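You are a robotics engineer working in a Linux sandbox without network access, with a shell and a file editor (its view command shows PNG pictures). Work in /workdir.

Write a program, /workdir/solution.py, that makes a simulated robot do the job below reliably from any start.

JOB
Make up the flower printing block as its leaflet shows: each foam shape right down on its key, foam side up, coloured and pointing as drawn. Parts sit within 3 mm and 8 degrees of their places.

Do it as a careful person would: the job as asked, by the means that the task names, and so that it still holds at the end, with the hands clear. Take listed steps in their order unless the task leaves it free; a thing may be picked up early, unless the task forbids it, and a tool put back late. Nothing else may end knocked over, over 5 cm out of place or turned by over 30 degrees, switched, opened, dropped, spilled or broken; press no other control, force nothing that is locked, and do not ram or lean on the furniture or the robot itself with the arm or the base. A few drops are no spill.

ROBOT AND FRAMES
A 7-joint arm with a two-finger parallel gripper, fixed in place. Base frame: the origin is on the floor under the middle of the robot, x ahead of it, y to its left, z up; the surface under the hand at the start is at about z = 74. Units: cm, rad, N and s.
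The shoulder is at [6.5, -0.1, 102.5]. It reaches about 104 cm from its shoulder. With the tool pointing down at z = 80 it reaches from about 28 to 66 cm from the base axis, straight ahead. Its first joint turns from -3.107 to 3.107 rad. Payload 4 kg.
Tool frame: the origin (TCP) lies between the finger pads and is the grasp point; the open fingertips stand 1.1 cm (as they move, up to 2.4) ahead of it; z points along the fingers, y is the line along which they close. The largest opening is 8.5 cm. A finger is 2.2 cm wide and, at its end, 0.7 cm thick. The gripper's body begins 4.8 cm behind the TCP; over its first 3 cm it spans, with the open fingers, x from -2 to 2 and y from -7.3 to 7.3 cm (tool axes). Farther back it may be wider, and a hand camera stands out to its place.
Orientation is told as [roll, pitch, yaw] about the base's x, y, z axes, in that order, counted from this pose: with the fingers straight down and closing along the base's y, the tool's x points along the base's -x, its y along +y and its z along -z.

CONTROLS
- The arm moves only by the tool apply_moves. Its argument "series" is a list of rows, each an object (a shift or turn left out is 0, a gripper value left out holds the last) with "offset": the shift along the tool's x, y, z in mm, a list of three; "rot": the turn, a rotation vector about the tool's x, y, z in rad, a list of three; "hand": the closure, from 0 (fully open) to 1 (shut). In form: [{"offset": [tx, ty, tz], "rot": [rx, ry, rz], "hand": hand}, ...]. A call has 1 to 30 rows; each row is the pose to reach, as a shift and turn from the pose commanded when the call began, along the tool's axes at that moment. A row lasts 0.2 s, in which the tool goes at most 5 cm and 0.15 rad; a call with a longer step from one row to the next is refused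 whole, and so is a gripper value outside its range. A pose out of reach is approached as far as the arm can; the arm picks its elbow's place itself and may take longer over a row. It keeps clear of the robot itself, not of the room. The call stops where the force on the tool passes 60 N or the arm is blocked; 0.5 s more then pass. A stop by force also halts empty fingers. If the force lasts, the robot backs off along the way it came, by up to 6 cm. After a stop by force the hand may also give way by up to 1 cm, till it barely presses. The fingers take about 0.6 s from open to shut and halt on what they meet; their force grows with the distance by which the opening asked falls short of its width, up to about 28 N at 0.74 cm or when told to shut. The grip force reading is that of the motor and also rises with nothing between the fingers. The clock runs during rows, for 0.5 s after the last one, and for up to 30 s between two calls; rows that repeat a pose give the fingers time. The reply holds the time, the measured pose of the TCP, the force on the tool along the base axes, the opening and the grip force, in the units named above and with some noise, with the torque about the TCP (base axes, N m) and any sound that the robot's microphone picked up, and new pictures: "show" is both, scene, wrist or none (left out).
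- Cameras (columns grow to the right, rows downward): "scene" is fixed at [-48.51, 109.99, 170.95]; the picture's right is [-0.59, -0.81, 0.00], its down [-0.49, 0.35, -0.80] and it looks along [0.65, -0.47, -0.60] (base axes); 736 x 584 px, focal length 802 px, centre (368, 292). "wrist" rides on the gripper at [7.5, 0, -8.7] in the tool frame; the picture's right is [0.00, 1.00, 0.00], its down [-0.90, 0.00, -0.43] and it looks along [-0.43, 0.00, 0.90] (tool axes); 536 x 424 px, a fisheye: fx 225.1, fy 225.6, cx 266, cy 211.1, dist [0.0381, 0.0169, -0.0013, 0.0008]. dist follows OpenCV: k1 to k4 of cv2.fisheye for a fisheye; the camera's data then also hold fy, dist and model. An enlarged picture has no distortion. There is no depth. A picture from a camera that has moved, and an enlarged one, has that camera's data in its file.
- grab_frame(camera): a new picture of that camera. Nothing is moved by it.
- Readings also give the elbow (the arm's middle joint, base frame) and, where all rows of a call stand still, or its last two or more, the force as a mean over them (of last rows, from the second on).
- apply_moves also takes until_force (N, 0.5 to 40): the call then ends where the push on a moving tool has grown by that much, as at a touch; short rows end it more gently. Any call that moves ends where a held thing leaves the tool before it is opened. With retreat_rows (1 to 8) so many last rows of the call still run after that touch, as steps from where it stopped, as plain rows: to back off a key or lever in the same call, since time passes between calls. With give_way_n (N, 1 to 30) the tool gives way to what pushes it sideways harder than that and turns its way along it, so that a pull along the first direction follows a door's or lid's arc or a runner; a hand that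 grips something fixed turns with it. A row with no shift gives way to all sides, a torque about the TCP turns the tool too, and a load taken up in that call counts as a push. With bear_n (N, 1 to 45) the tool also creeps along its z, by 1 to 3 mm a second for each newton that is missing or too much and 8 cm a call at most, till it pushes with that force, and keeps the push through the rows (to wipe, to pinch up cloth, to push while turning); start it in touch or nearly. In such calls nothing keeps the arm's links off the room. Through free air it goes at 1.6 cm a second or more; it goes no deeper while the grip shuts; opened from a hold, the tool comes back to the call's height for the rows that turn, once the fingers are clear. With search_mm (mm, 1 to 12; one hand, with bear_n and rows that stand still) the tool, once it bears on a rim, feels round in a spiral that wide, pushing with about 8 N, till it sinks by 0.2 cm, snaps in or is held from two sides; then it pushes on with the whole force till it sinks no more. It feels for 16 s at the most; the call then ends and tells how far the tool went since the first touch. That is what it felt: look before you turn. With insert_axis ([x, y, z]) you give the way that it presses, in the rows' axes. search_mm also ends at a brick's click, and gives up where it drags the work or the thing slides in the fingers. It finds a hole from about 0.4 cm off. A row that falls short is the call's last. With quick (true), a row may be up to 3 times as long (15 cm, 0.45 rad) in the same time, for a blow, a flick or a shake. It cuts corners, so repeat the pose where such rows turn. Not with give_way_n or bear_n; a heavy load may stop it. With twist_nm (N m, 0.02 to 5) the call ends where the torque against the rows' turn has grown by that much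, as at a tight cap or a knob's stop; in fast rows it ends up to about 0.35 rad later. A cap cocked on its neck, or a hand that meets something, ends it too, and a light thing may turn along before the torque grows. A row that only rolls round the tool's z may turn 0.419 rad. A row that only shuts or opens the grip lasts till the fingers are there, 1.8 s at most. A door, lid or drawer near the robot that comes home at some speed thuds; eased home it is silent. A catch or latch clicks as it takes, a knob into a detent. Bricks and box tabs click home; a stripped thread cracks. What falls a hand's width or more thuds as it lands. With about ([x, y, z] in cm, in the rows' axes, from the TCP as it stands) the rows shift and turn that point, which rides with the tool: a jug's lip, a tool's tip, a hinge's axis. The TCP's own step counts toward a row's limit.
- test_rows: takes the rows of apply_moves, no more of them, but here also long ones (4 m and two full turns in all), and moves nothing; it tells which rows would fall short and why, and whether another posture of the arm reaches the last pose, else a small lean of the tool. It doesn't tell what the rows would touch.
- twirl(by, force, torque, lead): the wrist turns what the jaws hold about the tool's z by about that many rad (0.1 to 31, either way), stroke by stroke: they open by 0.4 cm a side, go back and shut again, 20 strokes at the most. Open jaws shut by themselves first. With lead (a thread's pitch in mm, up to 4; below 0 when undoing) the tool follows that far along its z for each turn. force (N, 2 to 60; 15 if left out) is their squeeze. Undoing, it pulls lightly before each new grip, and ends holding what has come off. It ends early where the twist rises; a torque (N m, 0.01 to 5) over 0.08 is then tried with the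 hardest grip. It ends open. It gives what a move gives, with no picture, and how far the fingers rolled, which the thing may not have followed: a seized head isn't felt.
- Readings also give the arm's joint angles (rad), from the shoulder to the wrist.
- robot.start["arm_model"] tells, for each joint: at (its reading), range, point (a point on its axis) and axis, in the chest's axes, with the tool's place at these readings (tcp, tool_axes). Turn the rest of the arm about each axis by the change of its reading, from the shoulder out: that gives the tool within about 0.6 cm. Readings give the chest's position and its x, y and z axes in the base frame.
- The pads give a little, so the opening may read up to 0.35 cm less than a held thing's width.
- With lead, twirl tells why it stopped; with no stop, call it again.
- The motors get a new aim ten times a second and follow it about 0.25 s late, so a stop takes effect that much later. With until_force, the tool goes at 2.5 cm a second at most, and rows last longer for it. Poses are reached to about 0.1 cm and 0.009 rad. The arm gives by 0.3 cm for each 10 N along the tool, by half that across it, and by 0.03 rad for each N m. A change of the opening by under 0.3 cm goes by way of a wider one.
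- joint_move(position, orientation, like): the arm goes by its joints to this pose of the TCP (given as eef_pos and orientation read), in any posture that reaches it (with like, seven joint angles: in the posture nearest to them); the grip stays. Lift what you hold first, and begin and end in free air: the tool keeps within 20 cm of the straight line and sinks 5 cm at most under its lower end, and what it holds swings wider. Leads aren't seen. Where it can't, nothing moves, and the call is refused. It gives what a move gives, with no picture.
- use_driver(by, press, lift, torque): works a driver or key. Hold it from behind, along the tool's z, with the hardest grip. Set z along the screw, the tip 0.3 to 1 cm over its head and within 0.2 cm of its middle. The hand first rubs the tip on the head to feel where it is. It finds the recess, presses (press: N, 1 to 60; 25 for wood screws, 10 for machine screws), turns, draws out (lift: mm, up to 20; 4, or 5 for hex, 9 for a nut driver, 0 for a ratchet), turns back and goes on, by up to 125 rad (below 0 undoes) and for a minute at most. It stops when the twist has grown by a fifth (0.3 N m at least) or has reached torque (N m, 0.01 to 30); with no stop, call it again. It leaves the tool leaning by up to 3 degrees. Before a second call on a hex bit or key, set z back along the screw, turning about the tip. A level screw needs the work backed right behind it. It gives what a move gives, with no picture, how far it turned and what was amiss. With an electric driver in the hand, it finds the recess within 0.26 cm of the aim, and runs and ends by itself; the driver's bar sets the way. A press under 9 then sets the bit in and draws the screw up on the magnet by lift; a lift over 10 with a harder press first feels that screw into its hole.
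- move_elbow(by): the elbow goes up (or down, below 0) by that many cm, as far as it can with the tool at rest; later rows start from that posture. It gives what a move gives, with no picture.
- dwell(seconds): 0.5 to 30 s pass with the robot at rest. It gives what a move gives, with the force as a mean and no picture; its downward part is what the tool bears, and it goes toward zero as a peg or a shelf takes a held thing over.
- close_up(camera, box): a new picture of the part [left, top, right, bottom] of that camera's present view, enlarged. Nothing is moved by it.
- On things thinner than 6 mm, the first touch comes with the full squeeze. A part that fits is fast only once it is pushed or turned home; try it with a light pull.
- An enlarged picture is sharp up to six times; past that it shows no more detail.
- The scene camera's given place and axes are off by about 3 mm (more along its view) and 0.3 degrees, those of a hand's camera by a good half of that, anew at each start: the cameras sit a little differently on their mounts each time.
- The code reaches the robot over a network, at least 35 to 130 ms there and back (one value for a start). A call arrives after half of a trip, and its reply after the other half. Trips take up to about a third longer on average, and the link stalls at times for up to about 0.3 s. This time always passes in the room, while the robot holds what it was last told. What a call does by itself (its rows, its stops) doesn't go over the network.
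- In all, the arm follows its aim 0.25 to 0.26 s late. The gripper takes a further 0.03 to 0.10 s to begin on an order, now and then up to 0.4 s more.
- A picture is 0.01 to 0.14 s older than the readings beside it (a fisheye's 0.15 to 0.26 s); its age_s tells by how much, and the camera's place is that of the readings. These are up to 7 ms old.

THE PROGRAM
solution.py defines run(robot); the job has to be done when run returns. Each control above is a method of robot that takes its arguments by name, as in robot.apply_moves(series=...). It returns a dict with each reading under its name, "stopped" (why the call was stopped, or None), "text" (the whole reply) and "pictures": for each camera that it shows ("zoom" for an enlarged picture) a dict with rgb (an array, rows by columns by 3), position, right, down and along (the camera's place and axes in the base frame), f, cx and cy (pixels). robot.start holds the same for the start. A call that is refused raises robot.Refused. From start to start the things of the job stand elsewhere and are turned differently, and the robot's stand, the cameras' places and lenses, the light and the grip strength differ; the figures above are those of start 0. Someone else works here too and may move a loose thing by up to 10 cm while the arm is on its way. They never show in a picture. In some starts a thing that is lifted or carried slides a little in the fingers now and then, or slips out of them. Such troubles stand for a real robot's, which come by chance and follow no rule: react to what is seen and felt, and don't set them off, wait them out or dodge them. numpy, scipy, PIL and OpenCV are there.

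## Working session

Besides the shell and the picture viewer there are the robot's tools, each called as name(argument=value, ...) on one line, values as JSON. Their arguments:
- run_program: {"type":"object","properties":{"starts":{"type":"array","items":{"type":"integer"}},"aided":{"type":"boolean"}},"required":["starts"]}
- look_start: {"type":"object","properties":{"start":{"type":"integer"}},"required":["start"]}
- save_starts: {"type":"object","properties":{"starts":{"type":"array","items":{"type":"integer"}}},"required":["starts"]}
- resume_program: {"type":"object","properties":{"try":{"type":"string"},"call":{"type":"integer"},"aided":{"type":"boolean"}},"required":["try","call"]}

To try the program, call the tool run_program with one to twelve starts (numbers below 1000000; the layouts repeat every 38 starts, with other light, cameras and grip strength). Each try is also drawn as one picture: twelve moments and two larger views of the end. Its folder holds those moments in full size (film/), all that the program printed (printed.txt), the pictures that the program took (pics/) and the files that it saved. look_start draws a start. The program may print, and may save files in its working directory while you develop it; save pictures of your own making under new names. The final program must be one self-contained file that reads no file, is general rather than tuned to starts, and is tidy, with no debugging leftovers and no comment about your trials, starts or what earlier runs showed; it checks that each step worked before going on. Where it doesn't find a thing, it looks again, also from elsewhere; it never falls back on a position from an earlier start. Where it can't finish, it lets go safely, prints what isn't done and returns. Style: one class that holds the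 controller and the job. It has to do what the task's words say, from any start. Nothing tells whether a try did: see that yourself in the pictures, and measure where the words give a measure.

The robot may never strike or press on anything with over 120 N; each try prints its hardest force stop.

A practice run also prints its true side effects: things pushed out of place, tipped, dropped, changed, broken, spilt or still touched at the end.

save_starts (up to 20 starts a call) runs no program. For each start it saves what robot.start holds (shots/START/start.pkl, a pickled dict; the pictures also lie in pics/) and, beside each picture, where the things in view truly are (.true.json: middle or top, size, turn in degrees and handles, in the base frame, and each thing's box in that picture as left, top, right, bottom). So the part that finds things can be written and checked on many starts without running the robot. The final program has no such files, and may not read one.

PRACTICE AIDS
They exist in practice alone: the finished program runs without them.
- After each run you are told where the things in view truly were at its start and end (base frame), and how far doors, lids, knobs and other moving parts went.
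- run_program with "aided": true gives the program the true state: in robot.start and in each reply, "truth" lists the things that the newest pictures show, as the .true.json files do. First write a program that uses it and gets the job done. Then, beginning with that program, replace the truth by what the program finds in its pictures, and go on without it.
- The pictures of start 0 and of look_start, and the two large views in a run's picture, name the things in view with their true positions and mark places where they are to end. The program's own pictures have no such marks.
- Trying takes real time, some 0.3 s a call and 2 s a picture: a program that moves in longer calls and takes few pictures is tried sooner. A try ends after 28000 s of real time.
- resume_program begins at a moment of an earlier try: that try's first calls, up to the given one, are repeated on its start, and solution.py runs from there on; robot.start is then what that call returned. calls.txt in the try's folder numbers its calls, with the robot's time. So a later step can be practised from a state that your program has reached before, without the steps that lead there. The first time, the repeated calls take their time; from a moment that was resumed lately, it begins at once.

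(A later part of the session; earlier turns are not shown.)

View /tmp/b.png

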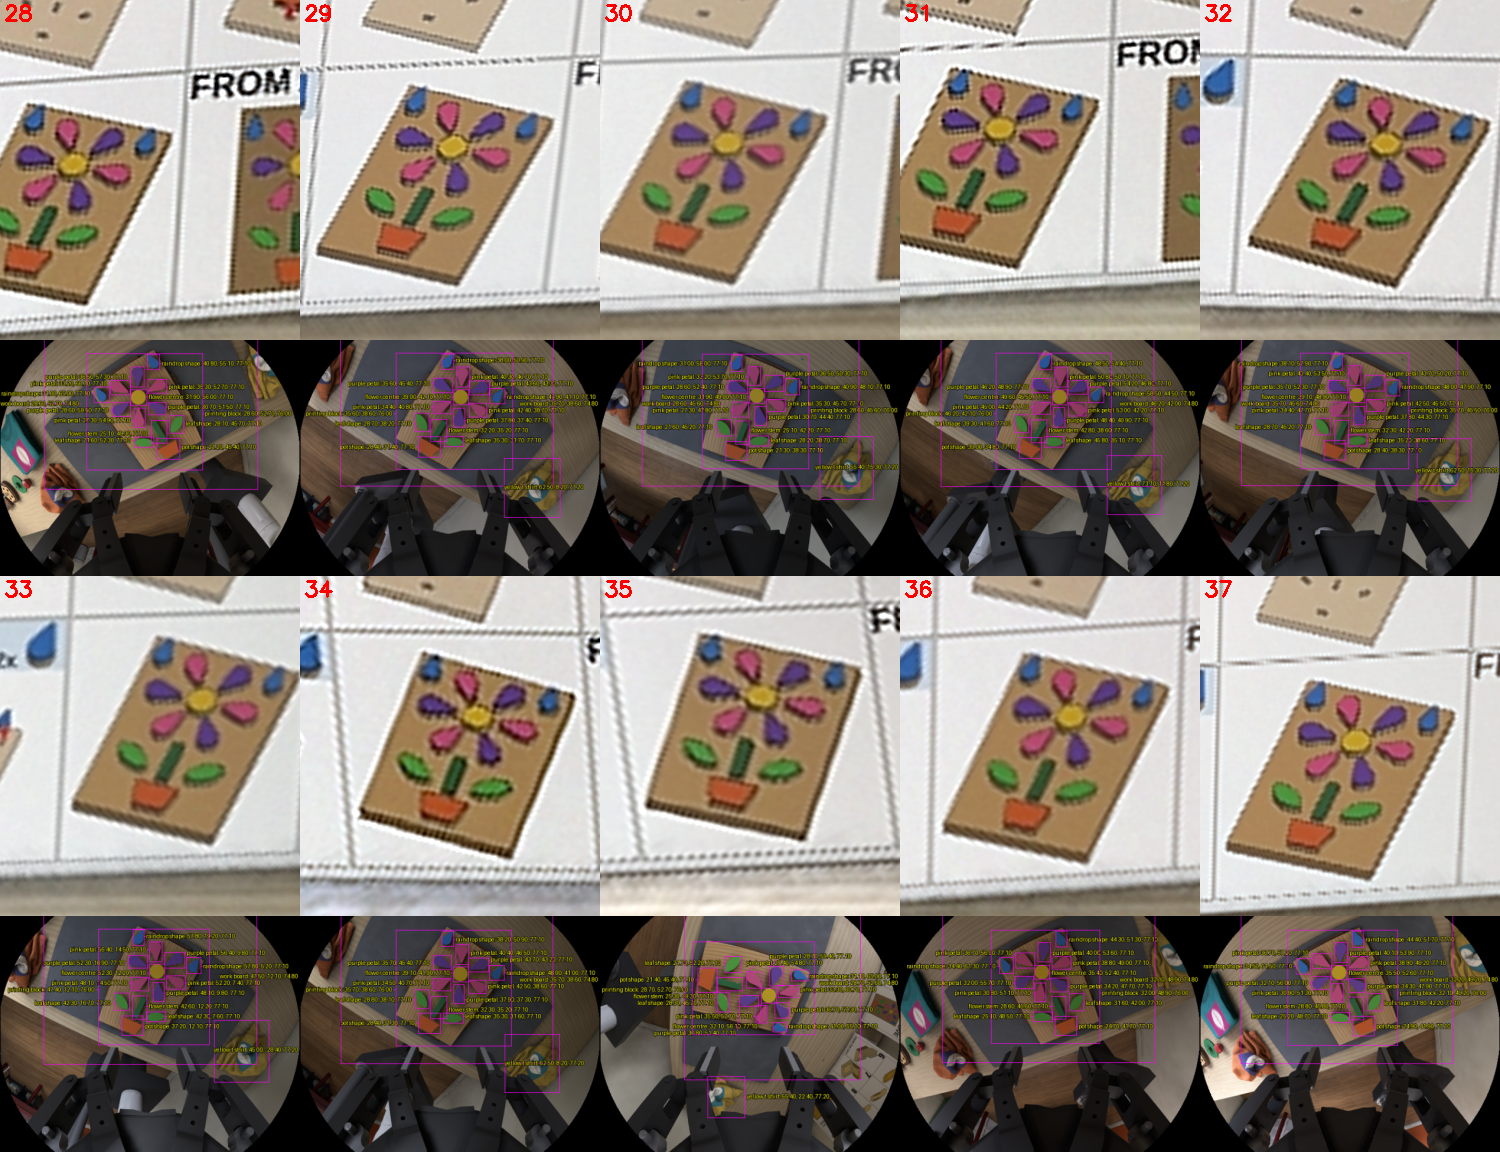

